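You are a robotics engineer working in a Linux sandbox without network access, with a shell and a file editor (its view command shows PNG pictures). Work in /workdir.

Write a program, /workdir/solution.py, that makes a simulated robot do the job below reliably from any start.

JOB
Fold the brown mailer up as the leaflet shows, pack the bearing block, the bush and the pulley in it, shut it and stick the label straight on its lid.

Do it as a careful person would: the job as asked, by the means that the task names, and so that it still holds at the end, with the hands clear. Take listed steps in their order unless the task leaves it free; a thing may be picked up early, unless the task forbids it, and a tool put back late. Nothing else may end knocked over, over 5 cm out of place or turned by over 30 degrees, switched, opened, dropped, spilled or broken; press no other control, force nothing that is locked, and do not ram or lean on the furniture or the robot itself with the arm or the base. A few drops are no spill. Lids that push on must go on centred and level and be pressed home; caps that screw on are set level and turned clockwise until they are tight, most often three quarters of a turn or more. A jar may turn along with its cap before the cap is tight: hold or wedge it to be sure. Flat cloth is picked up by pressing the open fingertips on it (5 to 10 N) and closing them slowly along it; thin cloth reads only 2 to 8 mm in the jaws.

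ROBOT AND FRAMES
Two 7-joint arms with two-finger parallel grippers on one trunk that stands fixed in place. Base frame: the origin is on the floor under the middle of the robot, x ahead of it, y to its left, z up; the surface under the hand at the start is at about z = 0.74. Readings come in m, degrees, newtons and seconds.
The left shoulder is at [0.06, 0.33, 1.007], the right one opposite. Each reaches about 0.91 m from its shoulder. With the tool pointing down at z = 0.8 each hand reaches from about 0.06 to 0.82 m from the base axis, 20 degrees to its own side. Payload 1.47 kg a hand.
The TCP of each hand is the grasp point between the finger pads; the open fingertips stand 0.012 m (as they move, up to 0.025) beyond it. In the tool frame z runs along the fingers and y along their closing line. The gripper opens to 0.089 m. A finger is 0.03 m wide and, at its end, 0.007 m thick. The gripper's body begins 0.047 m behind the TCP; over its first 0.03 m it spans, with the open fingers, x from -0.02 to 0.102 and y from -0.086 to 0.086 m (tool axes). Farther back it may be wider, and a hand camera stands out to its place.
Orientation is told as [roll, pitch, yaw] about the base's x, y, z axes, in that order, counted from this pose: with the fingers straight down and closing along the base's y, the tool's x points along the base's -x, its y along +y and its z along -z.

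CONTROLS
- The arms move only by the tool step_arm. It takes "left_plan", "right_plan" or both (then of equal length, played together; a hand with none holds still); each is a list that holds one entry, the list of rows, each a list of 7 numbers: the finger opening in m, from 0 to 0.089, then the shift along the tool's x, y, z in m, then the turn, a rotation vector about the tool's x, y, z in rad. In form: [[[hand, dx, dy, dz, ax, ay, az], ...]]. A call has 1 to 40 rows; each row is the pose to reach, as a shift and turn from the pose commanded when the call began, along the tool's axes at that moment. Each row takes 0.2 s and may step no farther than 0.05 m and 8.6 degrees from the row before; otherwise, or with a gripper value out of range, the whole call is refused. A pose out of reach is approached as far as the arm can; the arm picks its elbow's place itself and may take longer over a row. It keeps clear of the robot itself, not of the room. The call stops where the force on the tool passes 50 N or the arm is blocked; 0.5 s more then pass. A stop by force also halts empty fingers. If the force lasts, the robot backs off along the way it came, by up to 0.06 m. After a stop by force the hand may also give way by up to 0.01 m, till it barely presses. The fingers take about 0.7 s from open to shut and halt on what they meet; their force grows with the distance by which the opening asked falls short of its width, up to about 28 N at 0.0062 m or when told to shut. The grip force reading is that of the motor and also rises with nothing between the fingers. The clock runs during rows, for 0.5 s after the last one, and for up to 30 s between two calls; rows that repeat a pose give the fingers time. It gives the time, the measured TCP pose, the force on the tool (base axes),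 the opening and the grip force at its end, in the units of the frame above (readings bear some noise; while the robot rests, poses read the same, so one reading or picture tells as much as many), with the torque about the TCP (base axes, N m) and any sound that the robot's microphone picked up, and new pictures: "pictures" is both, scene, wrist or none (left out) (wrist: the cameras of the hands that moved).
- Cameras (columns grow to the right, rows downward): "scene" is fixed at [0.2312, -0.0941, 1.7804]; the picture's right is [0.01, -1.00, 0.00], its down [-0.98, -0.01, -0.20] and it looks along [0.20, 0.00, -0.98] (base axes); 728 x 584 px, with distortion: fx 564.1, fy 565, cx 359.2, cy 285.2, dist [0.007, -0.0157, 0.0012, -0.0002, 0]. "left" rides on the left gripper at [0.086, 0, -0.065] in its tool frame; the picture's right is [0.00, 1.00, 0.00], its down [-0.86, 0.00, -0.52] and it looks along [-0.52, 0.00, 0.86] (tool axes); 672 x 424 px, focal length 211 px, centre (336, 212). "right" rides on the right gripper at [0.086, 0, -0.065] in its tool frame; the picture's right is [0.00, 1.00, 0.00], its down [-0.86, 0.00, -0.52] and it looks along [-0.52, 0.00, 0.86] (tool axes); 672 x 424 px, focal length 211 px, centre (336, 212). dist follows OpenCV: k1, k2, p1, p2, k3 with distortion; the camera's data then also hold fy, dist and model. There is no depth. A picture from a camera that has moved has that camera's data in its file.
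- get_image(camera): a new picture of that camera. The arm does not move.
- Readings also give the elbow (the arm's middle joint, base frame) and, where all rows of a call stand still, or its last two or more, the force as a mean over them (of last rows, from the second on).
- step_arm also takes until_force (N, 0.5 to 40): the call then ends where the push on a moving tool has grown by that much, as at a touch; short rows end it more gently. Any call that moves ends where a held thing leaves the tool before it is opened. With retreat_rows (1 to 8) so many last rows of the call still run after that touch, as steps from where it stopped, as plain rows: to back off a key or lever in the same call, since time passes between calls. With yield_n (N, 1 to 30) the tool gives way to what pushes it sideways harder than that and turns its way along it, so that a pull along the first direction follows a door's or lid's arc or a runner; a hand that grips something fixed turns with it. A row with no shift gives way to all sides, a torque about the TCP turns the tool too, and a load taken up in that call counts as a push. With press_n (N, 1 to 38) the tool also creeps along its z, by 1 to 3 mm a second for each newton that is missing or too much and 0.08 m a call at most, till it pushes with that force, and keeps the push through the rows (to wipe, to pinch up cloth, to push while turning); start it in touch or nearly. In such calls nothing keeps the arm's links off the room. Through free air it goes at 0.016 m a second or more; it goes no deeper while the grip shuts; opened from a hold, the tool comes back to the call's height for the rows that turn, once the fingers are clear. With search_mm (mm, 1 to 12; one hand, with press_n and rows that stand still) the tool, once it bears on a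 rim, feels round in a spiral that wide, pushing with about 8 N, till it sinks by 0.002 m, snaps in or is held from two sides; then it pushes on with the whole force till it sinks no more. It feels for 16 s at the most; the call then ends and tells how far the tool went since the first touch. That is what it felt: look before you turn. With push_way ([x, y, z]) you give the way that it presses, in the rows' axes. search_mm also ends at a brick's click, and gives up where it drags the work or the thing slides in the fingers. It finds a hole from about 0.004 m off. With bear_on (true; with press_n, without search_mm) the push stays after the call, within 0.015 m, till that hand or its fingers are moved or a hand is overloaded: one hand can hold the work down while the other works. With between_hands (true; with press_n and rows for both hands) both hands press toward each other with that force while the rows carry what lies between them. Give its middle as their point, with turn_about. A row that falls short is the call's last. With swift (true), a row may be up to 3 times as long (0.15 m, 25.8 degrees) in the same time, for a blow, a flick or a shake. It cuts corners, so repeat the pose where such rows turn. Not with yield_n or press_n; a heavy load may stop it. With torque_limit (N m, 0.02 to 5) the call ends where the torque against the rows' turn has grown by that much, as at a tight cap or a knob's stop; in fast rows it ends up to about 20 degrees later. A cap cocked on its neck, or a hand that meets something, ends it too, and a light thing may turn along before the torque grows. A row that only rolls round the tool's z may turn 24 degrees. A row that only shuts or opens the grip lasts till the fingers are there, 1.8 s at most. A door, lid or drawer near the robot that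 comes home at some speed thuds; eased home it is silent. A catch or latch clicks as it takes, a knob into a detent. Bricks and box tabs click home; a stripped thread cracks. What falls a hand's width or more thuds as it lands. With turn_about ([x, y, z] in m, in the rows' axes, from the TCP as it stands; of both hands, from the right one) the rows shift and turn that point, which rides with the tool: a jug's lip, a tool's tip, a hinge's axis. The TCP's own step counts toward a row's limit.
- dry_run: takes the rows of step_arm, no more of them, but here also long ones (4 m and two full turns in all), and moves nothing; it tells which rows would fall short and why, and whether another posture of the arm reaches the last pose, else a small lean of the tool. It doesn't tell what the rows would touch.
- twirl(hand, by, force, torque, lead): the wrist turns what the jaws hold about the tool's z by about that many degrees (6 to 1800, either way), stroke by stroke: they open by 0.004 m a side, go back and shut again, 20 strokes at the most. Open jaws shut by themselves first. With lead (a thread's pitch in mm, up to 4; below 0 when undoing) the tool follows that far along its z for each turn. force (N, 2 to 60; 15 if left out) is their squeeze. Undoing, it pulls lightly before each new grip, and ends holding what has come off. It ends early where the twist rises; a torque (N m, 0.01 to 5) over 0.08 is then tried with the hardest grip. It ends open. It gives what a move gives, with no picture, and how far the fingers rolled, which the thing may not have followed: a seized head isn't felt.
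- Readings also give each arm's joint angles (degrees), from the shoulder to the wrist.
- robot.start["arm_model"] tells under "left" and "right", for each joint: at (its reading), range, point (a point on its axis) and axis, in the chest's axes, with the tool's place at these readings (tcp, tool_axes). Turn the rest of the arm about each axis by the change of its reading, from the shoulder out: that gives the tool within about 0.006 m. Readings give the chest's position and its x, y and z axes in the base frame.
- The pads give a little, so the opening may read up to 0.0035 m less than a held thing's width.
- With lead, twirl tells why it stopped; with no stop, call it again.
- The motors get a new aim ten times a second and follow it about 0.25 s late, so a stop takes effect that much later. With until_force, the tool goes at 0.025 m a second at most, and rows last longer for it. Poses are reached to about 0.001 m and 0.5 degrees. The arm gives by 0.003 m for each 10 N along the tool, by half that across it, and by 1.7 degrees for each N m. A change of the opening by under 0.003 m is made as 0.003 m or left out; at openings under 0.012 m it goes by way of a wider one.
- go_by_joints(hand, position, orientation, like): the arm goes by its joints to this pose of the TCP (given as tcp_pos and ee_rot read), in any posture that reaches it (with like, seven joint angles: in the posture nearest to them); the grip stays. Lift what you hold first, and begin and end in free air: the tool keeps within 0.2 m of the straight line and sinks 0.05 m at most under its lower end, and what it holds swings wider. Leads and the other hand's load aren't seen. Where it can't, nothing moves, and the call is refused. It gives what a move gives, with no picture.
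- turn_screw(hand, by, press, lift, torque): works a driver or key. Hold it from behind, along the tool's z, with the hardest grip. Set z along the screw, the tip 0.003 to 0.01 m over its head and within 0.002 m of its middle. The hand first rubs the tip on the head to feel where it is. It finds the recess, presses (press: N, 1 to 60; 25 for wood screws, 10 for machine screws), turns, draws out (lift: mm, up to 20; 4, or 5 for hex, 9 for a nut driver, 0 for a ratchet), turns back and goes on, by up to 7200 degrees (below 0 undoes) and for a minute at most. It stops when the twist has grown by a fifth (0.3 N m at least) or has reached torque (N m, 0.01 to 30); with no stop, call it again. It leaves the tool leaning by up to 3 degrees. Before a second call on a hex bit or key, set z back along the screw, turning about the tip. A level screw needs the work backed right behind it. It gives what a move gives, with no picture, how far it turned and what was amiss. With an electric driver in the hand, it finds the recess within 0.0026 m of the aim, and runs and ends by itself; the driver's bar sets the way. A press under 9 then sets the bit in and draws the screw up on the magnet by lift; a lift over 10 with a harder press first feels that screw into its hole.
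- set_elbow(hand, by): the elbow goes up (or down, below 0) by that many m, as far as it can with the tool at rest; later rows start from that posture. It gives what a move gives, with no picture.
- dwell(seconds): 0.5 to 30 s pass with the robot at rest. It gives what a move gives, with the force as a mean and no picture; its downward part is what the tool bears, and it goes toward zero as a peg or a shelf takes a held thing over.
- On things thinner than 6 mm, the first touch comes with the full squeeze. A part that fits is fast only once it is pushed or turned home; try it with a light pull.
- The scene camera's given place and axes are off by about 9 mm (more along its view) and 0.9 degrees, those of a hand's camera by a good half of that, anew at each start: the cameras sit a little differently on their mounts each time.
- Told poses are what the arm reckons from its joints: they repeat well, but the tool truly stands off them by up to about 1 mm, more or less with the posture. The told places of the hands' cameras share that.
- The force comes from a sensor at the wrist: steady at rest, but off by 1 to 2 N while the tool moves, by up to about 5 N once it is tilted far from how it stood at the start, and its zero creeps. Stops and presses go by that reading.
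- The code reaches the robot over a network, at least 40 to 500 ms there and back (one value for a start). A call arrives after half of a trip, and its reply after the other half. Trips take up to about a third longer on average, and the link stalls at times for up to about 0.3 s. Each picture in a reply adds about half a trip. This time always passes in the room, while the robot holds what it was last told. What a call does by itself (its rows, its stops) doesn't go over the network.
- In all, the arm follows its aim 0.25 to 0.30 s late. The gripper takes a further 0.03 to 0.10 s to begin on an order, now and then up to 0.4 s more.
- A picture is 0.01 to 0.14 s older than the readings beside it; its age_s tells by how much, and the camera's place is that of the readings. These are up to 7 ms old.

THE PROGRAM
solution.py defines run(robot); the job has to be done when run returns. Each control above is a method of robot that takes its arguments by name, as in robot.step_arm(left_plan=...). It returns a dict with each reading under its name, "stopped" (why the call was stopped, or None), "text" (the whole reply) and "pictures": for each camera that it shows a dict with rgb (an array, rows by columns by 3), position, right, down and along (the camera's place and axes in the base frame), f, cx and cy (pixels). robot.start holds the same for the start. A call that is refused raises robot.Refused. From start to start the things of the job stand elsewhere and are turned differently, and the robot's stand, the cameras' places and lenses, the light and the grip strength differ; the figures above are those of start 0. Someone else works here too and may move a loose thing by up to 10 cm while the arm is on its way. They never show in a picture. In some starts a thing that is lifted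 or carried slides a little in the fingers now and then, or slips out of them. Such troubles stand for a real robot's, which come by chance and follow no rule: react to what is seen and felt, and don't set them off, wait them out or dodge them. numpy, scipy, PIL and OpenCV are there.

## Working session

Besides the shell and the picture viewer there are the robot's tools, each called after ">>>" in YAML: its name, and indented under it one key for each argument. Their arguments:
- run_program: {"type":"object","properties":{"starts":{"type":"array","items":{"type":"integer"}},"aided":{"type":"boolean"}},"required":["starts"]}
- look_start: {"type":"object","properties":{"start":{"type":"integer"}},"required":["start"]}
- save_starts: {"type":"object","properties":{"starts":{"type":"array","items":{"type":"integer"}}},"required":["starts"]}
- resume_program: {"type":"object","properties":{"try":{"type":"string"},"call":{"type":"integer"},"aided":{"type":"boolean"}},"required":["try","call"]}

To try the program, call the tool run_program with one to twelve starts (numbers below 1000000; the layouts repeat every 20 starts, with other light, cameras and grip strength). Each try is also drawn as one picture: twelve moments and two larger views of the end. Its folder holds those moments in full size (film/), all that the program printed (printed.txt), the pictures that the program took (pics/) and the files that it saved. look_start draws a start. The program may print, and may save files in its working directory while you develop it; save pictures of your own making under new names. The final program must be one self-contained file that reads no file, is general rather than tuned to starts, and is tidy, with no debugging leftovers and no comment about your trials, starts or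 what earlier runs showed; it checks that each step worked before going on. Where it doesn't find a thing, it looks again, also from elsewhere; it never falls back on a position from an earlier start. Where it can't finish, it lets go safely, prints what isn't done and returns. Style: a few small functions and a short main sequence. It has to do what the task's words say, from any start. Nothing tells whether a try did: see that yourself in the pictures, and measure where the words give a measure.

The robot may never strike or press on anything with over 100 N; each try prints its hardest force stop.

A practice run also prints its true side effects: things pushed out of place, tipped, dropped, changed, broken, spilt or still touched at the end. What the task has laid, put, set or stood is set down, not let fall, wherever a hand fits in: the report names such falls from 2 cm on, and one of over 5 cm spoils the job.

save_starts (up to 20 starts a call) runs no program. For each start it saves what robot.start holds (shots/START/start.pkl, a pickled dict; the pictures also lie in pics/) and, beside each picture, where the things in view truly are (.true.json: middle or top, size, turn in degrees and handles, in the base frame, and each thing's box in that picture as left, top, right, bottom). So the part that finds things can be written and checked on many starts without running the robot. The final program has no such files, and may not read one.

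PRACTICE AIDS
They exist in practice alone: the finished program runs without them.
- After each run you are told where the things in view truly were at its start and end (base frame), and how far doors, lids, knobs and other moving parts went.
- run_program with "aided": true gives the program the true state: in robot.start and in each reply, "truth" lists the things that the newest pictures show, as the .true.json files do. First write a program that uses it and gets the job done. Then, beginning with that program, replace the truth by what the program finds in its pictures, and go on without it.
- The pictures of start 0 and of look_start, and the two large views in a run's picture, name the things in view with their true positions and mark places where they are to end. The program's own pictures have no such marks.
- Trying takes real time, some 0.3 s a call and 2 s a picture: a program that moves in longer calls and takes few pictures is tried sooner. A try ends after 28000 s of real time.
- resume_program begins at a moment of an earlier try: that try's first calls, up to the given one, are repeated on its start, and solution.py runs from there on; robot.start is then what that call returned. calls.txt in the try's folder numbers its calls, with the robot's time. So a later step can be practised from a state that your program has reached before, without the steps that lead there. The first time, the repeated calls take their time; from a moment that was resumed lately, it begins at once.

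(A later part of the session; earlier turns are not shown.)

```bash
mkdir -p /workdir/dev; cd /workdir; cat > dev/lib0.py <<'E'
import numpy as np, cv2, json, pickle
from scipy.spatial.transform import Rotation as Rot
np.set_printoptions(precision=4, suppress=True, linewidth=160)
DOWN = np.diag([-1., 1., -1.])
def rx(a): return Rot.from_euler('x', a, degrees=True).as_matrix()
def ry(a): return Rot.from_euler('y', a, degrees=True).as_matrix()
def rz(a): return Rot.from_euler('z', a, degrees=True).as_matrix()
def V(*a): return np.array(a, float)
class Rig:
    def __init__(s, robot):
        s.r = robot; s.last = robot.start; s.cmd = {}; s.grip = {}; s.T = {}
        for h in ('left', 'right'):
            s.sync(h); s.grip[h] = min(0.089, max(0, s.last[h + '_opening'])); 
            if s.grip[h] < 0.002: s.grip[h] = 0
        s.note(robot.start)
    def note(s, o):
        for t in (o.get('truth') or []) if not isinstance(o.get('truth'), dict) else o['truth'].get('things', []):
            s.T[t['name']] = t
    def pose(s, h):
        return np.array(s.last[h + '_tcp_pos']), Rot.from_euler('xyz', s.last[h + '_ee_rot'], degrees=True).as_matrix() @ DOWN
    def sync(s, h): s.cmd[h] = s.pose(h)
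    def F(s, h): return np.array(s.last[h + '_force'])
    def play(s, plans, **kw):
        n = max(len(p) for p in plans.values())
        for i in range(0, n, 40):
            args = {}
            for h, pl in plans.items():
                pl = (pl + [pl[-1]] * n)[:n][i:i + 40]
                p0, R0 = s.cmd[h]
                args[h + '_plan'] = [[[float(g), *map(float, R0.T @ (p - p0)), *map(float, Rot.from_matrix(R0.T @ R).as_rotvec())] for p, R, g in pl]]
                s.cmd[h] = pl[-1][:2]; s.grip[h] = pl[-1][2]
            k = dict(kw)
            if i + 40 < n: k.pop('pictures', None)
            s.last = s.r.step_arm(**args, **k); s.note(s.last)
            if s.last['stopped'] or 'press_n' in kw:
                if s.last['stopped']: print('  stopped:', s.last['stopped'])
                for h in plans: s.sync(h)
                if s.last['stopped']: break
        return s.last
    def path(s, h, ways, v=0.04, w=7.5):
        p0, R0 = s.cmd[h]; g0 = s.grip[h]; out = []
        for wy in ways:
            p, R = wy[0], wy[1]; g = wy[2] if len(wy) > 2 else g0
            p = p0 if p is None else np.array(p, float); R = R0 if R is None else R
            rv = Rot.from_matrix(R0.T @ R).as_rotvec()
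            n = max(1, int(np.ceil(max(np.linalg.norm(p - p0) / v, np.degrees(np.linalg.norm(rv)) / w) - 1e-6)))
            for i in range(1, n + 1):
                out.append((p0 + (p - p0) * i / n, R0 @ Rot.from_rotvec(rv * i / n).as_matrix(), g))
            p0, R0, g0 = p, R, g
        return out
    def go(s, h, *ways, v=0.04, w=7.5, **kw):
        return s.play({h: s.path(h, ways, v, w)}, **kw)
    def both(s, L, R, v=0.04, w=7.5, **kw):
        return s.play({'left': s.path('left', L, v, w), 'right': s.path('right', R, v, w)}, **kw)
    def look(s, cam='scene'):
        o = s.r.get_image(camera=cam); s.note(o); return o
    def angles(s):
        return {n.replace('brown mailer ', ''): t['now'] for n, t in s.T.items() if 'now' in t and abs(t['now']) > 0.5}
    def show(s, h, tag=''):
        p, R = s.pose(h)
        print(tag, h, 't=%.1f' % s.last['time'], 'p', p, 'err', (p - s.cmd[h][0]) * 1000, 'F', s.F(h), 'open', s.last[h + '_opening'], s.last.get('sound', ''))
E
cat > dev/e1.py <<'E'
def run(robot):
    g = Rig(robot)
    print(type(robot.start.get('truth')), list(robot.start.keys()))
    m = g.T['brown mailer']; c = V(*m['centre']); c[2] = 0.74; M = rz(m['yaw'])
    W = lambda x, y, z: c + M @ V(x, y, z) / 1000
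    Y = rz(m['yaw'] + 90)
    # photos of blank
    g.both([(V(0.45, 0.40, 1.0), DOWN, 0.0)], [(W(0, 60, 230), Y @ ry(25) @ DOWN)], pictures='wrist')
    g.go('right', (W(100, 0, 110), Y @ ry(31) @ DOWN), pictures='wrist')
    g.go('right', (W(-100, 0, 110), Y @ ry(31) @ DOWN), pictures='wrist')
    g.go('right', (W(0, 170, 110), Y @ ry(31) @ DOWN), pictures='wrist')
    g.go('right', (W(130, 0, 60), Y @ DOWN, 0.0))
    o = g.go('right', (W(130, 0, 10), None), until_force=3); g.show('right', 'card'); print(o['text'])
    g.go('right', (W(130, 0, 60), None), (W(130, -170, 60), None))
    g.go('right', (W(130, -170, 10), None), until_force=3); g.show('right', 'table')
    g.go('right', (W(130, -170, 60), None, 0.089), (None, None), (None, None), (None, None))
    g.go('right', (W(130, -170, 0), None), until_force=3); g.show('right', 'table open')
    g.go('right', (W(130, -170, 60), None, 0.04), (None, None), (None, None), (None, None))
    g.go('right', (W(130, -170, 0), None), until_force=3); g.show('right', 'table 40')
    # gripper photos
    g.go('right', (V(0.45, -0.12, 0.92), DOWN, 0.0))
    g.go('left', (V(0.45, 0.12, 0.92), rz(-90) @ ry(-55) @ DOWN, 0.089), pictures='both')
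    g.go('right', (None, rz(90) @ DOWN)); g.look('left')
    g.go('right', (None, None, 0.089), (None, None), (None, None), (None, None)); o = g.look('left')
    print(o.keys()); print(g.last['text'])
E
cat > mk.sh <<'E'
#!/bin/bash
cd /workdir; cat "$@" > solution.py; python3 -m py_compile solution.py && echo ok
E
chmod +x mk.sh; ./mk.sh dev/lib0.py dev/e1.py
```

```text
ok
```

>>> run_program:
  starts: [17]
  aided: true

```text
start 17: the program ran to its end; ended at 38 s after 18 calls; force stops 0; side effects: none; picture: runs/003_start17/film.png
truly, at the start (base frame, m): brown mailer middle [0.473, 0.022, 0.741], turned -86.0 degrees; bearing block middle [0.496, 0.302, 0.748], turned 92.0 degrees; brown mailer inside top [0.477, 0.022, 0.743], turned -86.0 degrees; bush middle [0.608, 0.188, 0.748], turned 167.0 degrees; pulley middle [0.346, 0.29, 0.748], turned -176.0 degrees; label middle [0.515, -0.321, 0.815], turned -123.0 degrees; brown mailer left inner wall middle [0.457, 0.22, 0.741], turned to 0.0 degrees (shut 90.0, open 0.0); brown mailer right outer wall middle [0.483, -0.108, 0.741], turned to -0.0 degrees (shut 90.0, open 0.0); brown mailer left wall top middle [0.46, 0.186, 0.741], turned to 0.0 degrees (shut 90.0, open 0.0); brown mailer right wall top middle [0.486, -0.142, 0.741], turned to 0.0 degrees (shut 90.0, open 0.0); brown mailer right back ear middle [0.566, -0.09, 0.741], turned to 0.0 degrees (shut 90.0, open 0.0); brown mailer left front ear middle [0.38, 0.134, 0.741], turned to -0.0 degrees (shut 90.0, open 0.0); brown mailer left outer wall middle [0.463, 0.152, 0.741], turned to -0.0 degrees (shut 90.0, open 0.0); brown mailer right inner wall middle [0.489, -0.177, 0.741], turned to 0.0 degrees (shut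 90.0, open 0.0); brown mailer right front ear middle [0.398, -0.103, 0.741], turned to -0.0 degrees (shut 90.0, open 0.0); brown mailer back wall middle [0.558, 0.029, 0.741], turned to -0.0 degrees (shut 90.0, open 0.0)
truly, at the end (base frame, m): brown mailer middle [0.473, 0.022, 0.741], turned -86.0 degrees; bearing block middle [0.496, 0.302, 0.748], turned 92.0 degrees; brown mailer inside top [0.477, 0.022, 0.743], turned -86.0 degrees; bush middle [0.608, 0.188, 0.748], turned 167.0 degrees; pulley middle [0.346, 0.29, 0.748], turned -176.0 degrees; label middle [0.515, -0.321, 0.815], turned -123.0 degrees; brown mailer right outer wall middle [0.483, -0.108, 0.741], turned to -0.0 degrees (shut 90.0, open 0.0); brown mailer right wall top middle [0.486, -0.142, 0.741], turned to 0.0 degrees (shut 90.0, open 0.0); brown mailer right front ear middle [0.398, -0.103, 0.741], turned to -0.0 degrees (shut 90.0, open 0.0); brown mailer right inner wall middle [0.489, -0.177, 0.741], turned to 0.0 degrees (shut 90.0, open 0.0); brown mailer left inner wall middle [0.457, 0.22, 0.741], turned to 0.0 degrees (shut 90.0, open 0.0); brown mailer left wall top middle [0.46, 0.186, 0.741], turned to 0.0 degrees (shut 90.0, open 0.0); brown mailer right back ear middle [0.566, -0.09, 0.741], turned to 0.0 degrees (shut 90.0, open 0.0); brown mailer left outer wall middle [0.463, 0.152, 0.741], turned to -0.0 degrees (shut 90.0, open 0.0); brown mailer front wall middle [0.388, 0.015, 0.741], turned to 0.0 degrees (shut 90.0, open 0.0); brown mailer left front ear middle [0.38, 0.134, 0.741], turned to -0.0 degrees (shut 90.0, open 0.0)
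truly, parts that move: brown mailer left inner wall turns from 90 (shut) to 0 (open) degrees: 0 at the start, 0 to 0 on the way, 0 at the end; brown mailer right outer wall turns from 90 (shut) to 0 (open) degrees: -0 at the start, -0 to -0 on the way, -0 at the end; brown mailer left wall top turns from 90 (shut) to 0 (open) degrees: 0 at the start, 0 to 0 on the way, 0 at the end; brown mailer right wall top turns from 90 (shut) to 0 (open) degrees: 0 at the start, 0 to 0 on the way, 0 at the end; brown mailer right back ear turns from 90 (shut) to 0 (open) degrees: 0 at the start, 0 to 0 on the way, 0 at the end; brown mailer left front ear turns from 90 (shut) to 0 (open) degrees: -0 at the start, -0 to -0 on the way, -0 at the end; brown mailer left outer wall turns from 90 (shut) to 0 (open) degrees: -0 at the start, -0 to -0 on the way, -0 at the end; brown mailer right inner wall turns from 90 (shut) to 0 (open) degrees: 0 at the start, 0 to 0 on the way, 0 at the end
2, -0.2, 0.0]
left_torque: [0.02, -0.02, -0.01]
left_opening: 0.0
left_gripper_force: 20.1
left_joint angles: [74.4, -49.4, -62.8, 124.0, -42.8, 85.6, -153.4]
left_elbow: [0.0489, 0.542, 1.2159]
right_tcp_pos: [0.3251, -0.03, 0.7645]
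right_ee_rot: [0.1, 0.0, 4.0]
right_force: [-0.1, 0.1, 0.3]
right_torque: [-0.01, -0.02, 0.0]
right_opening: 0.0
right_gripper_force: 22.6
right_joint angles: [24.1, 11.5, 23.2, 143.5, -10.1, 26.2, -128.1]
right_elbow: [0.148, -0.2681, 1.2841]
right joints allow a turn about the tool's z of: [320.0, -80.0]
chest position: [-0.0001, 0.0, 1.0072]
chest axes: [[1.0, 0.0, 0.0], [0.0, 1.0, 0.0], [0.0, 0.0, 1.0]]
stopped in row 2 (right hand): the force on the tool changed by as much as was asked; the commanded pose now lies on the row's line, as far along as the tool got
  stopped: stopped in row 2 (right hand): the force on the tool changed by as much as was asked; the commanded pose now lies on the row's line, as far along as the tool got
table right t=17.0 p [ 0.3116 -0.1194  0.7644] err [0. 0. 0.] F [-0.3 -0.4  1.9] open 0.0 
  stopped: stopped in row 2 (right hand): the force on the tool changed by as much as was asked; the commanded pose now lies on the row's line, as far along as the tool got
table open right t=21.5 p [ 0.3133 -0.12    0.7523] err [0. 0. 0.] F [-0.3  0.   1.4] open 0.0887 
  stopped: stopped in row 2 (right hand): the force on the tool changed by as much as was asked; the commanded pose now lies on the row's line, as far along as the tool got
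table 40 right t=25.7 p [ 0.3124 -0.119   0.7643] err [0. 0. 0.] F [0.  0.2 0.9] open 0.0399 
dict_keys(['stopped', 'text', 'taken', 'truth', 'pictures'])
time: 37.5
left_tcp_pos: [0.4492, 0.2225, 0.9498]
left_ee_rot: [-12.9, -34.5, -49.6]
left_force: [0.9, -0.4, 0.2]
left_mean force: [0.86, -0.43, 0.28]
left_torque: [0.07, 0.12, -0.05]
left_opening: 0.0887
left_gripper_force: 0.0
left_joint angles: [98.3, -115.7, -64.1, 141.8, -77.3, 90.4, -175.3]
left_elbow: [0.1459, 0.5942, 0.901]
right_tcp_pos: [0.4501, -0.1206, 0.9191]
right_ee_rot: [0.1, 0.1, 77.4]
right_force: [-0.2, 0.0, -0.2]
right_mean force: [-0.12, -0.02, -0.15]
right_torque: [0.0, -0.03, 0.0]
right_opening: 0.0887
right_gripper_force: 0.1
right_joint angles: [145.3, -103.8, -57.2, 119.6, -86.2, 125.1, -175.3]
right_elbow: [0.325, -0.46, 0.9649]
right joints allow a turn about the tool's z of: [350.0, 0.0]
chest position: [-0.0001, 0.0, 1.0072]
chest axes: [[1.0, 0.0, 0.0], [0.0, 1.0, 0.0], [0.0, 0.0, 1.0]]
```

```bash
cd /workdir; ls runs/003_start17 runs/003_start17/pics runs/003_start17/film; head -c 1500 runs/003_start17/printed.txt; cat runs/003_start17/calls.txt | cut -c1-250
```

```text
runs/003_start17:
calls.txt
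film
film.png
pics
printed.txt
solution.py

runs/003_start17/film:
00_0s.png
01_6s.png
02_6s.png
03_12s.png
04_17s.png
05_17s.png
06_23s.png
07_23s.png
08_30s.png
09_35s.png
10_35s.png
11_38s.png

runs/003_start17/pics:
000_left.json
000_left.png
000_right.json
000_right.png
000_scene.json
000_scene.png
001_left.json
001_left.png
001_right.json
001_right.png
002_right.json
002_right.png
003_right.json
003_right.png
005_right.json
005_right.png
018_left.json
018_left.png
018_scene.json
018_scene.png
020_left.json
020_left.png
023_left.json
023_left.png
<class 'list'> ['stopped', 'text', 'time', 'left_tcp_pos', 'left_ee_rot', 'left_force', 'left_torque', 'left_opening', 'left_gripper_force', 'left_joint angles', 'left_elbow', 'right_tcp_pos', 'right_ee_rot', 'right_force', 'right_torque', 'right_opening', 'right_gripper_force', 'right_joint angles', 'right_elbow', 'chest position', 'chest axes', 'truth', 'pictures', 'arm_model']
  stopped: stopped in row 2 (right hand): the force on the tool changed by as much as was asked; the commanded pose now lies on the row's line, as far along as the tool got
card right t=11.7 p [ 0.3251 -0.03    0.7645] err [0. 0. 0.] F [-0.1  0.1  0.3] open 0.0 
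time: 11.7
left_tcp_pos: [0.4498, 0.3999, 0.9999]
left_ee_rot: [0.1, 0.0, -0.1]
left_force: [-0.2, -0.2, 0.0]
left_torque: [0.02, -0.02, -0.01]
left_opening: 0.0
left_gripper_force: 20.1
left_joint angles: [74.4, -49.4, -62.8, 124.0, -42.8, 85.6, -153.4]
left_elbow: [0.0489, 0.542, 1.2159]
right_tcp_pos: [0.3251, -0.03, 0.7645]
right_ee_rot: [0.1, 0.0, 4.0]
right_force: [-0.1, 0.1, 0.3]
right_torque: [-0.01, -0.02, 0.0]
right_opening: 0.0
right_gripper_force: 22.6
right_joint angles: [24.1, 11.5, 23.2, 143.5, -10.1, 26.2, -128.1]
right_elbow: [0.148, -0.2681, 1.2841]
right joints allow a turn about the tool's z of: [320.0, -80.0]
chest position: [-0.0001, 0.0, 1.0072]
chest axes: [[1.0, 0.0, 0.0], [0.0, 1.0, 0.0], [0.0, 0.0, 1.0]]
stopped in row 2 (right hand): the force on the tool changed by as much as was asked; the commanded pose now lies1 1.9 s step_arm
2 4.1 s step_arm
3 6.0 s step_arm
4 7.0 s step_arm
5 9.3 s step_arm
6 11.7 s step_arm
7 14.6 s step_arm
8 17.0 s step_arm
9 18.5 s step_arm
10 21.5 s step_arm
11 23.1 s step_arm
12 25.7 s step_arm
13 27.7 s step_arm
14 30.3 s step_arm
15 35.3 s step_arm
16 35.4 s get_image
17 37.5 s step_arm
18 37.7 s get_image
```

View /workdir/runs/003_start17/film.png

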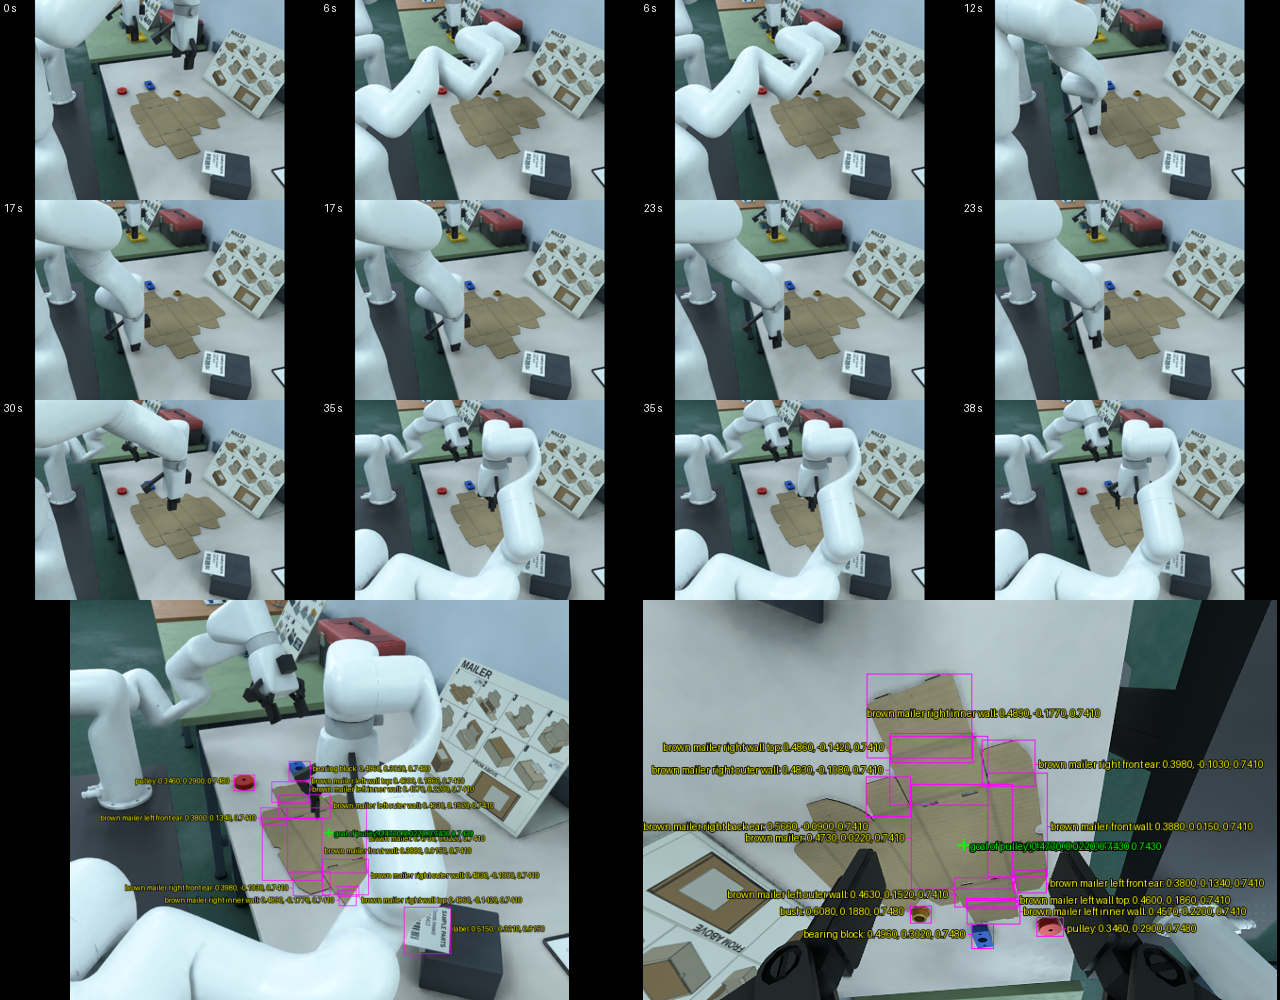

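```bash
cd /workdir; python3 -c "
from PIL import Image
d='runs/003_start17/pics/'
fs=['001_right','002_right','003_right','005_right','018_left','023_left']
W=Image.new('RGB',(672*2,424*3))
for i,f in enumerate(fs): W.paste(Image.open(d+f+'.png'),((i%2)*672,(i//2)*424))
W.save('pics/a.png')
"; for f in 001_right 002_right 003_right 005_right; do cat runs/003_start17/pics/$f.json; echo; done
```

```text
{"position": [0.4824, 0.0231, 1.0663], "right": [-0.0666, 0.9978, 0.0034], "down": [0.9919, 0.0658, 0.1081], "along": [0.1076, 0.0107, -0.9941], "f": 211.1, "cx": 336.0, "cy": 212.0, "age_s": 0.116}
{"position": [0.4403, -0.081, 0.9512], "right": [-0.0717, 0.9975, 0.0033], "down": [0.9975, 0.0717, 0.0024], "along": [0.0021, 0.0035, -1.0], "f": 211.1, "cx": 336.0, "cy": 212.0, "age_s": 0.106}
{"position": [0.4262, 0.1192, 0.9505], "right": [-0.0731, 0.9973, 0.0024], "down": [0.9973, 0.0731, 0.0022], "along": [0.002, 0.0025, -1.0], "f": 211.1, "cx": 336.0, "cy": 212.0, "age_s": 0.099}
{"position": [0.4454, 0.1083, 0.9508], "right": [-0.0724, 0.9973, 0.0039], "down": [0.9974, 0.0724, 0.0028], "along": [0.0026, 0.0041, -1.0], "f": 211.1, "cx": 336.0, "cy": 212.0, "age_s": 0.087}
```

View /workdir/pics/a.png

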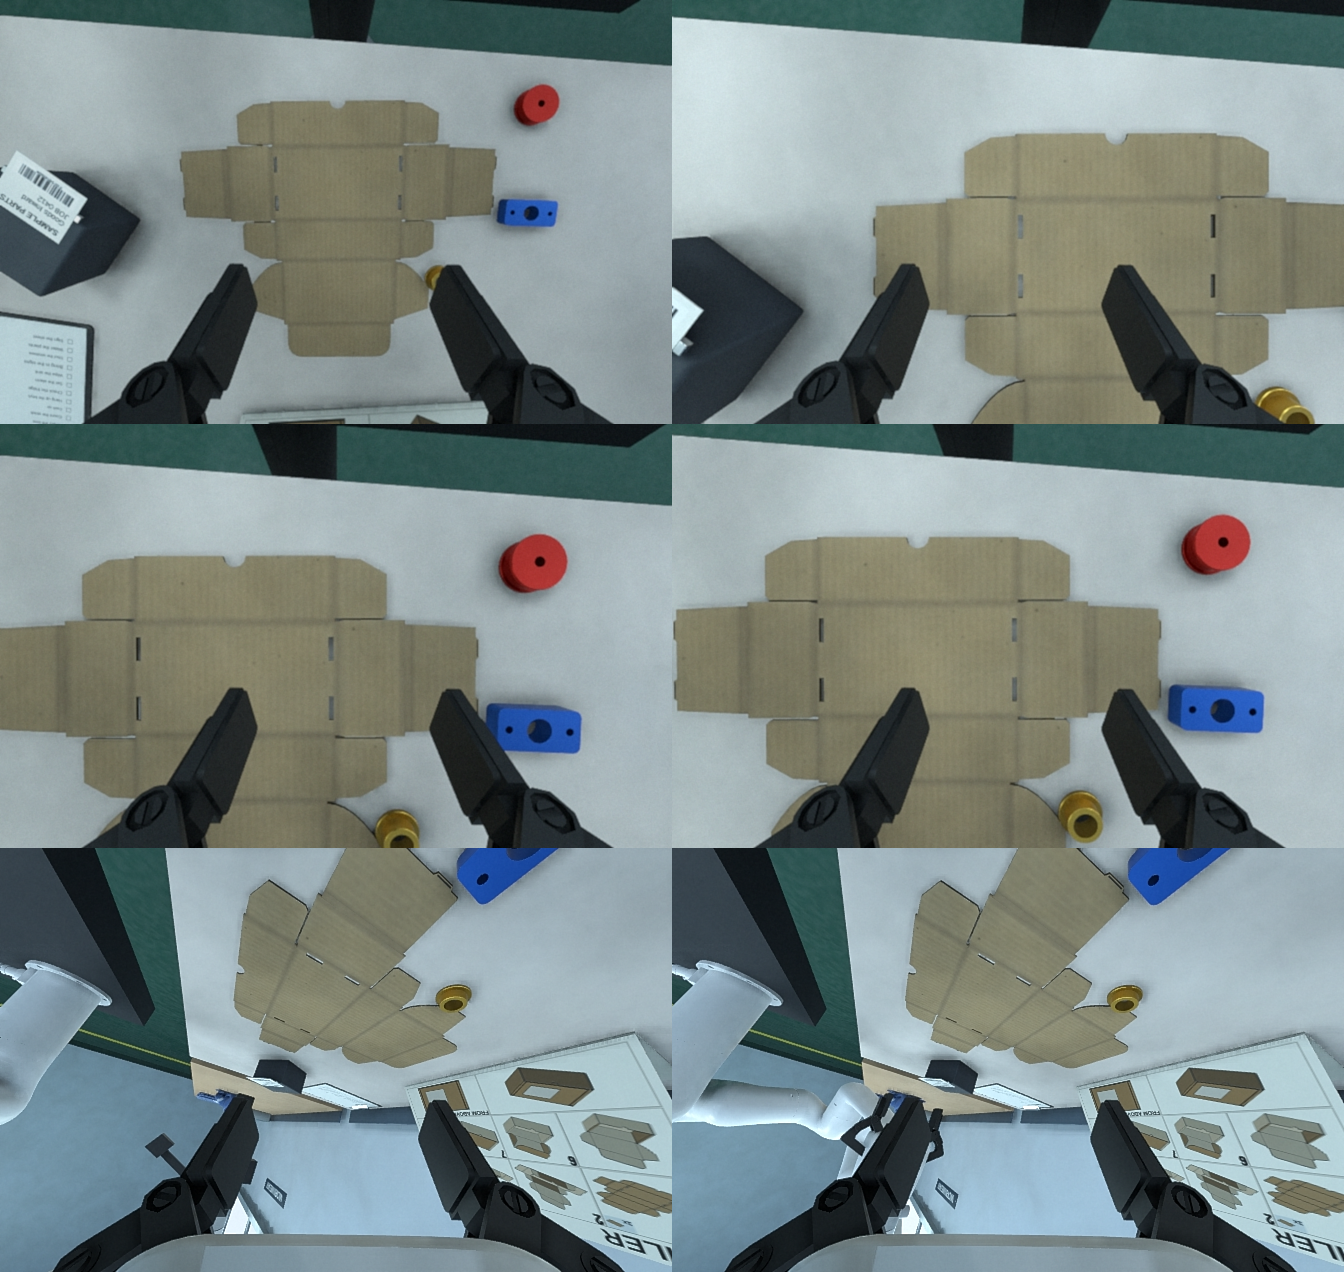

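```bash
cd /workdir; cat > dev/kin.py <<'E'
class Kin:
    def __init__(s, model, chest):
        s.q0 = np.radians(model['at']); s.lim = np.radians(model['range'])
        s.pt = np.array(model['point']) + chest
        s.ax = np.array(model['axis']); s.ax /= np.linalg.norm(s.ax, axis=1)[:, None]
        s.p0 = np.array(model['tcp']) + chest
        s.R0 = Rot.from_matrix(np.array(model['tool_axes']).T).as_matrix()
    def fk(s, q):
        R = np.eye(3); t = np.zeros(3); P = []; A = []
        for i in range(7):
            P.append(R @ s.pt[i] + t); A.append(R @ s.ax[i])
            Ri = cv2.Rodrigues(s.ax[i] * (q[i] - s.q0[i]))[0]
            t = t + R @ (s.pt[i] - Ri @ s.pt[i]); R = R @ Ri
        return R @ s.p0 + t, R @ s.R0, np.array(P), np.array(A)
    def ik(s, p, R, q, it=60):
        q = np.array(q, float)
        for _ in range(it):
            pc, Rc, P, A = s.fk(q)
            e = np.r_[p - pc, 0.3 * cv2.Rodrigues(R @ Rc.T)[0].ravel()]
            if np.linalg.norm(e) < 2e-4: return q
            J = np.vstack([np.cross(A, pc - P).T, 0.3 * A.T])
            dq = J.T @ np.linalg.solve(J @ J.T + 1e-4 * np.eye(6), e)
            q = np.clip(q + dq * min(1, 0.4 / np.abs(dq).max()), s.lim[:, 0], s.lim[:, 1])
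        return None
E
cat > t1.py <<'E'
exec(open('dev/lib0.py').read()); exec(open('dev/kin.py').read())
d=pickle.load(open('shots/17/start.pkl','rb'))
K={h:Kin(d['arm_model'][h],np.array(d['chest position'])) for h in ('left','right')}
for h in K:
    p,R,P,A=K[h].fk(np.zeros(7)); print(h,p,'\n',R,'\n',P,'\n',A)
p,R,P,A=K['right'].fk(np.radians([24.1, 11.5, 23.2, 143.5, -10.1, 26.2, -128.1])); print(p,Rot.from_matrix(R@DOWN).as_euler('xyz',degrees=True),P)
# rectified blank
def rectify(f,c,yaw,z=0.743,s=3):
    im=cv2.imread(f+'.png'); k=json.load(open(f+'.json'))
    xs,ys=np.meshgrid(np.arange(-250,250,1/s),np.arange(300,-140,-1/s))
    P=(np.stack([xs,ys,0*xs],-1)/1000)@rz(yaw).T+[c[0],c[1],z]-k['position']
    w=P@k['along']; u=k['cx']+k['f']*(P@k['right'])/w; v=k['cy']+k['f']*(P@k['down'])/w
    return cv2.remap(im,u.astype('f4'),v.astype('f4'),cv2.INTER_CUBIC)
a=rectify('runs/003_start17/pics/001_right',(0.473,0.022),-85.6)
for x in range(-250,251,50): cv2.line(a,((x+250)*3,0),((x+250)*3,10),(0,0,255)); cv2.putText(a,str(x),((x+250)*3,25),0,0.5,(0,0,255))
for y in range(-100,301,50): cv2.line(a,(0,(300-y)*3),(10,(300-y)*3),(0,0,255)); cv2.putText(a,str(y),(12,(300-y)*3),0,0.5,(0,0,255))
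cv2.imwrite('pics/a.png',a)
E
python3 t1.py
```

```text
left [-0.0409  0.33    1.8894] 
 [[-1.     -0.0003 -0.0001]
 [ 0.0003 -1.      0.    ]
 [-0.0001  0.      1.    ]] 
 [[ 0.0599  0.33    1.0072]
 [ 0.0599  0.33    1.0072]
 [ 0.0599  0.33    1.3002]
 [ 0.1124  0.33    1.3002]
 [ 0.035   0.33    1.6427]
 [ 0.035   0.33    1.6427]
 [-0.041   0.33    1.7396]] 
 [[ 0.      0.     -1.    ]
 [ 0.      1.      0.    ]
 [ 0.      0.     -1.    ]
 [ 0.0001  1.      0.    ]
 [-0.     -0.     -1.    ]
 [ 0.0003  1.     -0.    ]
 [ 0.0001 -0.     -1.    ]]
right [-0.0411 -0.3302  1.8896] 
 [[-1.      0.0001 -0.    ]
 [-0.0001 -1.     -0.0001]
 [-0.     -0.0001  1.    ]] 
 [[ 0.0599 -0.33    1.0072]
 [ 0.0599 -0.33    1.0072]
 [ 0.0598 -0.33    1.3002]
 [ 0.1124 -0.33    1.3002]
 [ 0.0349 -0.33    1.6428]
 [ 0.0349 -0.33    1.6428]
 [-0.0411 -0.3301  1.7398]] 
 [[ 0.      0.      1.    ]
 [ 0.      1.      0.    ]
 [-0.     -0.      1.    ]
 [ 0.      1.      0.    ]
 [-0.0001 -0.0001  1.    ]
 [-0.      1.      0.    ]
 [-0.     -0.0001  1.    ]]
[ 0.3247 -0.0297  0.7646] [ 0.0889 -0.0011  4.0481] [[ 0.0599 -0.33    1.0072]
 [ 0.0599 -0.33    1.0072]
 [ 0.1132 -0.3062  1.2943]
 [ 0.1479 -0.2679  1.2847]
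 [ 0.2821 -0.0931  1.0114]
 [ 0.2821 -0.0931  1.0114]
 [ 0.3247 -0.03    0.9144]]
```

View /workdir/pics/a.png

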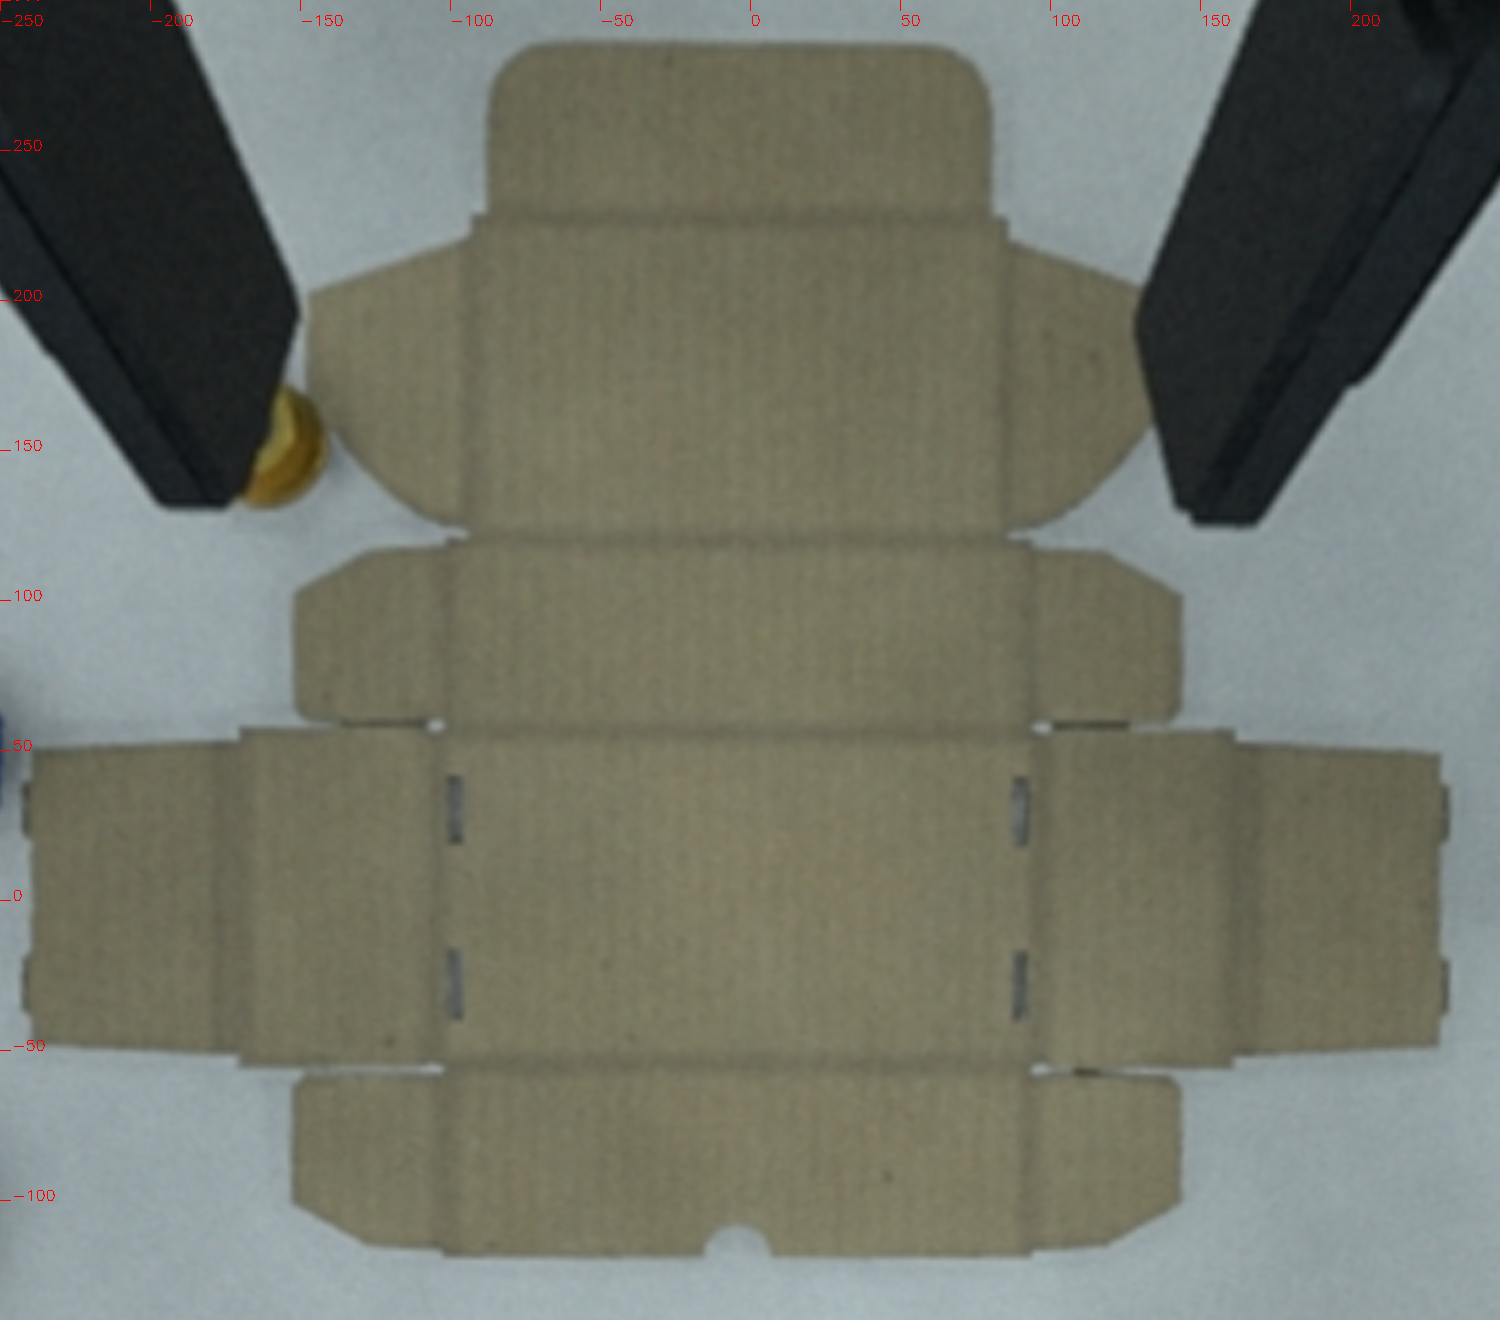

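```bash
cd /workdir; python3 - <<'E'
s=open('dev/lib0.py').read()
s=s.replace("""            if s.last['stopped'] or 'press_n' in kw:
                if s.last['stopped']: print('  stopped:', s.last['stopped'])
                for h in plans: s.sync(h)
                if s.last['stopped']: break
""","""            extra = s.last['text'].split('chest axes')[1].split('\\n')[1:]
            extra = [e for e in extra if e.strip() and not e.startswith(('pictures', 'truth'))]
            if extra: print('  >>', ' | '.join(extra)[:300])
            off = any(np.linalg.norm(s.pose(h)[0] - s.cmd[h][0]) > 0.008 for h in plans)
            if s.last['stopped'] or 'press_n' in kw or off:
                if off and not s.last['stopped']: print('  off', {h: s.pose(h)[0] - s.cmd[h][0] for h in plans})
                for h in plans: s.sync(h)
                if s.last['stopped'] or off: break
""")
open('dev/lib0.py','w').write(s)
E
cat > dev/e2.py <<'E'
def run(robot):
    g = Rig(robot)
    m = g.T['brown mailer']; c = V(*m['centre']); c[2] = 0.74; yaw = -85.6; M = rz(yaw)
    W = lambda x, y, z: c + M @ V(x, y, z) / 1000
    Y = rz(yaw + 90) @ DOWN
    TIP = 25
    g.both([(W(-135, 0, 100), Y, 0.0)], [(W(60, -145, 100), Y, 0.0)])
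    g.both([(W(-135, 0, TIP + 8), Y, 0.0)], [(W(60, -145, TIP + 6), Y, 0.0)])
    g.go('left', (W(-135, 0, TIP - 3), None), v=0.002, until_force=2); g.show('left', 'card')
    g.go('left', (None, None), (None, None), (None, None), (None, None), press_n=15, bear_on=True); g.show('left', 'card')
    g.go('right', (W(60, -145, TIP - 3), None), v=0.002, until_force=2); g.show('right', 'table')
    z0 = (g.pose('right')[0][2] - 0.74) * 1000
    g.go('right', (W(60, -145, z0 + 0.8), None))
    g.go('right', (W(60, -120, z0 + 0.8), None), v=0.002, until_force=3); g.show('right', 'edge')
    loc = M.T @ (g.pose('right')[0] - c) * 1000; print('edge at', loc)
    y0 = loc[1]
    def arc(a, pre=0.6):
        L = 63 - pre
        return W(60, y0 + 63 - L * np.cos(np.radians(a)), z0 + 0.8 + L * np.sin(np.radians(a)) - max(0, min(a - 20, 40)) * 0.15)
    g.go('right', (arc(0), None)); g.show('right', 'pre')
    a0 = 0
    for a in (4, 8, 15, 25, 40, 60, 75, 90):
        g.go('right', *[(arc(b), None) for b in np.linspace(a0, a, 5)[1:]], (None, None), (None, None), (None, None), pictures='wrist'); a0 = a
        g.show('right', 'a=%d' % a); print('   ', g.last.get('right_mean force'), g.angles(), g.T['brown mailer']['centre'])
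    g.go('right', (W(60, -160, 90), None), pictures='wrist'); print(g.angles())
    robot.dwell(seconds=5); g.look('right'); print(g.angles())
    robot.dwell(seconds=30); g.look('right'); print(g.angles())
E
./mk.sh dev/lib0.py dev/e2.py
```

```text
ok
```

>>> run_program:
  starts: [17]
  aided: true

```text
start 17: the program ran to its end; ended at 68 s after 21 calls; force stops 0; side effects: ship box left side is still touched; picture: runs/004_start17/film.png
truly, at the start (base frame, m): brown mailer middle [0.473, 0.022, 0.741], turned -86.0 degrees; bearing block middle [0.496, 0.302, 0.748], turned 92.0 degrees; brown mailer inside top [0.477, 0.022, 0.743], turned -86.0 degrees; bush middle [0.608, 0.188, 0.748], turned 167.0 degrees; pulley middle [0.346, 0.29, 0.748], turned -176.0 degrees; label middle [0.515, -0.321, 0.815], turned -123.0 degrees; brown mailer left inner wall middle [0.457, 0.22, 0.741], turned to 0.0 degrees (shut 90.0, open 0.0); brown mailer right outer wall middle [0.483, -0.108, 0.741], turned to -0.0 degrees (shut 90.0, open 0.0); brown mailer left wall top middle [0.46, 0.186, 0.741], turned to 0.0 degrees (shut 90.0, open 0.0); brown mailer right wall top middle [0.486, -0.142, 0.741], turned to 0.0 degrees (shut 90.0, open 0.0); brown mailer right back ear middle [0.566, -0.09, 0.741], turned to 0.0 degrees (shut 90.0, open 0.0); brown mailer left front ear middle [0.38, 0.134, 0.741], turned to -0.0 degrees (shut 90.0, open 0.0); brown mailer left outer wall middle [0.463, 0.152, 0.741], turned to -0.0 degrees (shut 90.0, open 0.0); brown mailer right inner wall middle [0.489, -0.177, 0.741], turned to 0.0 degrees (shut 90.0, open 0.0); brown mailer right front ear middle [0.398, -0.103, 0.741], turned to -0.0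 degrees (shut 90.0, open 0.0); brown mailer back wall middle [0.558, 0.029, 0.741], turned to -0.0 degrees (shut 90.0, open 0.0)
truly, at the end (base frame, m): brown mailer middle [0.477, 0.021, 0.741], turned -85.0 degrees; bearing block middle [0.496, 0.302, 0.748], turned 92.0 degrees; brown mailer inside top [0.481, 0.022, 0.743], turned -85.0 degrees; bush middle [0.608, 0.188, 0.748], turned 167.0 degrees; pulley middle [0.346, 0.29, 0.748], turned -176.0 degrees; label middle [0.515, -0.321, 0.815], turned -123.0 degrees; brown mailer left outer wall middle [0.465, 0.151, 0.741], turned to -0.0 degrees (shut 90.0, open 0.0); brown mailer left wall top middle [0.461, 0.185, 0.741], turned to 0.5 degrees (shut 90.0, open 0.0); brown mailer left inner wall middle [0.458, 0.219, 0.742], turned to -0.0 degrees (shut 90.0, open 0.0); brown mailer left back ear middle [0.549, 0.147, 0.742], turned to 0.0 degrees (shut 90.0, open 0.0); brown mailer left front ear middle [0.382, 0.132, 0.742], turned to 0.0 degrees (shut 90.0, open 0.0); brown mailer front wall middle [0.392, 0.013, 0.742], turned to 0.1 degrees (shut 90.0, open 0.0); brown mailer right front ear middle [0.404, -0.105, 0.742], turned to -0.0 degrees (shut 90.0, open 0.0); brown mailer back wall middle [0.562, 0.029, 0.742], turned to 0.0 degrees (shut 90.0, open 0.0); brown mailer left lid wing middle [0.635, 0.147, 0.742], turned to 0.0 degrees (shut 90.0, open 0.0); brown mailer right outer wall middle [0.489, -0.108, 0.742], turned to -0.0 degrees (shut 90.0, open 0.0)
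truly, parts that move: brown mailer left inner wall turns from 90 (shut) to 0 (open) degrees: 0 at the start, 0 to 0 on the way, -0 at the end; brown mailer right outer wall turns from 90 (shut) to 0 (open) degrees: -0 at the start, -0 to -0 on the way, -0 at the end; brown mailer left wall top turns from 90 (shut) to 0 (open) degrees: 0 at the start, 0 to 0.5 on the way, 0.5 at the end; brown mailer right wall top turns from 90 (shut) to 0 (open) degrees: 0 at the start, 0 to 0 on the way, -0 at the end; brown mailer right back ear turns from 90 (shut) to 0 (open) degrees: 0 at the start, 0 to 0 on the way, 0 at the end; brown mailer left front ear turns from 90 (shut) to 0 (open) degrees: -0 at the start, -0 to -0 on the way, 0 at the end; brown mailer left outer wall turns from 90 (shut) to 0 (open) degrees: -0 at the start, -0 to -0 on the way, -0 at the end; brown mailer right inner wall turns from 90 (shut) to 0 (open) degrees: 0 at the start, 0 to 0 on the way, 0 at the end
  >> stopped in row 5 (left hand): the force on the tool changed by as much as was asked; the commanded pose now lies on the row's line, as far along as the tool got
card left t=4.9 p [0.4632 0.1569 0.7672] err [0. 0. 0.] F [-0.1  0.   0.6] open 0.0 
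card left t=6.3 p [0.4635 0.1566 0.7669] err [0. 0. 0.] F [-2.8  2.2 12.8] open 0.0 
  >> stopped in row 5 (right hand): the force on the tool changed by as much as was asked; the commanded pose now lies on the row's line, as far along as the tool got
table right t=8.3 p [ 0.3325 -0.049   0.7644] err [0. 0. 0.] F [ 0.   0.2 -0.1] open 0.0 
  >> stopped in row 11 (right hand): the force on the tool changed by as much as was asked; the commanded pose now lies on the row's line, as far along as the tool got
edge right t=11.9 p [ 0.3496 -0.0475  0.7646] err [0. 0. 0.] F [ 0.  -0.1 -0.1] open 0.0 
edge at [  59.828  -128.3683   24.6   ]
pre right t=12.8 p [ 0.3502 -0.0479  0.7659] err [-0.0114 -0.2746  0.7   ] F [-0.1 -0.2  0. ] open 0.0 
a=4 right t=14.9 p [ 0.3496 -0.048   0.7696] err [-0.763  -0.3862  0.0472] F [-0.1 -0.1 -0.3] open 0.0 
    [-0.13, -0.08, -0.23] {} [0.476, 0.022, 0.741]
a=8 right t=17.0 p [ 0.3508 -0.0477  0.7742] err [-0.0169 -0.1212  0.3156] F [-0.1  0.  -0.1] open 0.0 
    [-0.11, -0.05, -0.11] {} [0.476, 0.021, 0.741]
a=15 right t=19.2 p [ 0.3517 -0.0474  0.7818] err [-0.6314  0.0623  0.4497] F [ 0.1 -0.1 -0.3] open 0.0 
    [0.01, -0.11, -0.25] {} [0.476, 0.021, 0.741]
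a=25 right t=21.3 p [ 0.3557 -0.0471  0.7913] err [-0.3406  0.0769  0.4786] F [ 0.  -0.2 -0.1] open 0.0 
    [-0.05, -0.17, -0.02] {} [0.476, 0.021, 0.741]
a=40 right t=23.5 p [ 0.3642 -0.047   0.8025] err [-0.5672 -0.4946  0.1901] F [ 0.   0.1 -0.4] open 0.0 
    [0.01, 0.08, -0.24] {} [0.476, 0.021, 0.741]
a=60 right t=25.7 p [ 0.3811 -0.0454  0.8134] err [-0.2195 -0.1682  0.16  ] F [-0.1  0.3 -0.3] open 0.0 
    [-0.01, 0.24, -0.2] {} [0.476, 0.021, 0.741]
a=75 right t=27.8 p [ 0.396  -0.0444  0.8204] err [-0.3248 -0.3228  0.9262] F [ 0.1  0.  -0.2] open 0.0 
    [0.03, -0.03, -0.23] {} [0.476, 0.021, 0.741]
a=90 right t=30.0 p [ 0.4123 -0.043   0.8221] err [-0.1275 -0.1618  0.5   ] F [-0.1 -0.1  0. ] open 0.0 
    [0.01, -0.08, -0.1] {} [0.476, 0.021, 0.741]
{}
{}
{}
```

```bash
cd /workdir; cat > dev/e2.py <<'E'
def run(robot):
    g = Rig(robot)
    m = g.T['brown mailer']; c = V(*m['centre']); c[2] = 0.74; yaw = -85.6; M = rz(yaw)
    W = lambda x, y, z: c + M @ V(x, y, z) / 1000
    Y = rz(yaw + 90) @ DOWN
    TIP = 24.5
    H = (None, None)
    g.both([(W(-140, 0, 100), Y, 0.07)], [(W(50, -145, 100), Y, 0.0)])
    g.both([(W(-140, 0, TIP + 5), Y, 0.07)], [(W(50, -140, TIP + 0.8), Y, 0.0)])
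    g.go('left', (W(-140, 0, TIP - 12), None), v=0.002, until_force=2); g.show('left', 'card')
    g.go('left', H, H, H, H, press_n=25, bear_on=True); g.show('left', 'card')
    g.go('right', (W(50, -133, TIP + 0.8), None), H, H); g.show('right', 'near')
    way = list(map(float, Y.T @ M @ V(0, 1, 0)))
    def loc(): return M.T @ (g.pose('right')[0] - c) * 1000
    g.go('right', H, H, H, press_n=4, push_way=way); g.show('right', 'edge'); print(loc())
    g.go('right', (g.cmd['right'][0] + V(0, 0, 0.02), None), v=0.002, press_n=4, push_way=way, pictures='wrist'); g.show('right', 'up'); print(loc(), g.angles())
    def arc(a):
        L = 63
        return W(50, -54 - 15 - L * np.cos(np.radians(a)) - 1.5 * np.sin(np.radians(a)), TIP + 0.8 + L * np.sin(np.radians(a)) - max(0, min(a - 20, 40)) * 0.15)
    a0 = 20
    for a in (30, 45, 60, 75, 90):
        g.go('right', *[(arc(b), None) for b in np.linspace(a0, a, 5)[1:]], H, H, H, pictures='wrist'); a0 = a
        g.show('right', 'a=%d' % a); print('   ', g.last.get('right_mean force'), g.angles(), g.T['brown mailer']['centre'])
    g.go('right', (W(50, -160, 90), None), pictures='wrist'); print(g.angles())
    robot.dwell(seconds=5); g.look('right'); print(g.angles())
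    robot.dwell(seconds=30); g.look('right'); print(g.angles())
E
./mk.sh dev/lib0.py dev/e2.py
```

```text
ok
```

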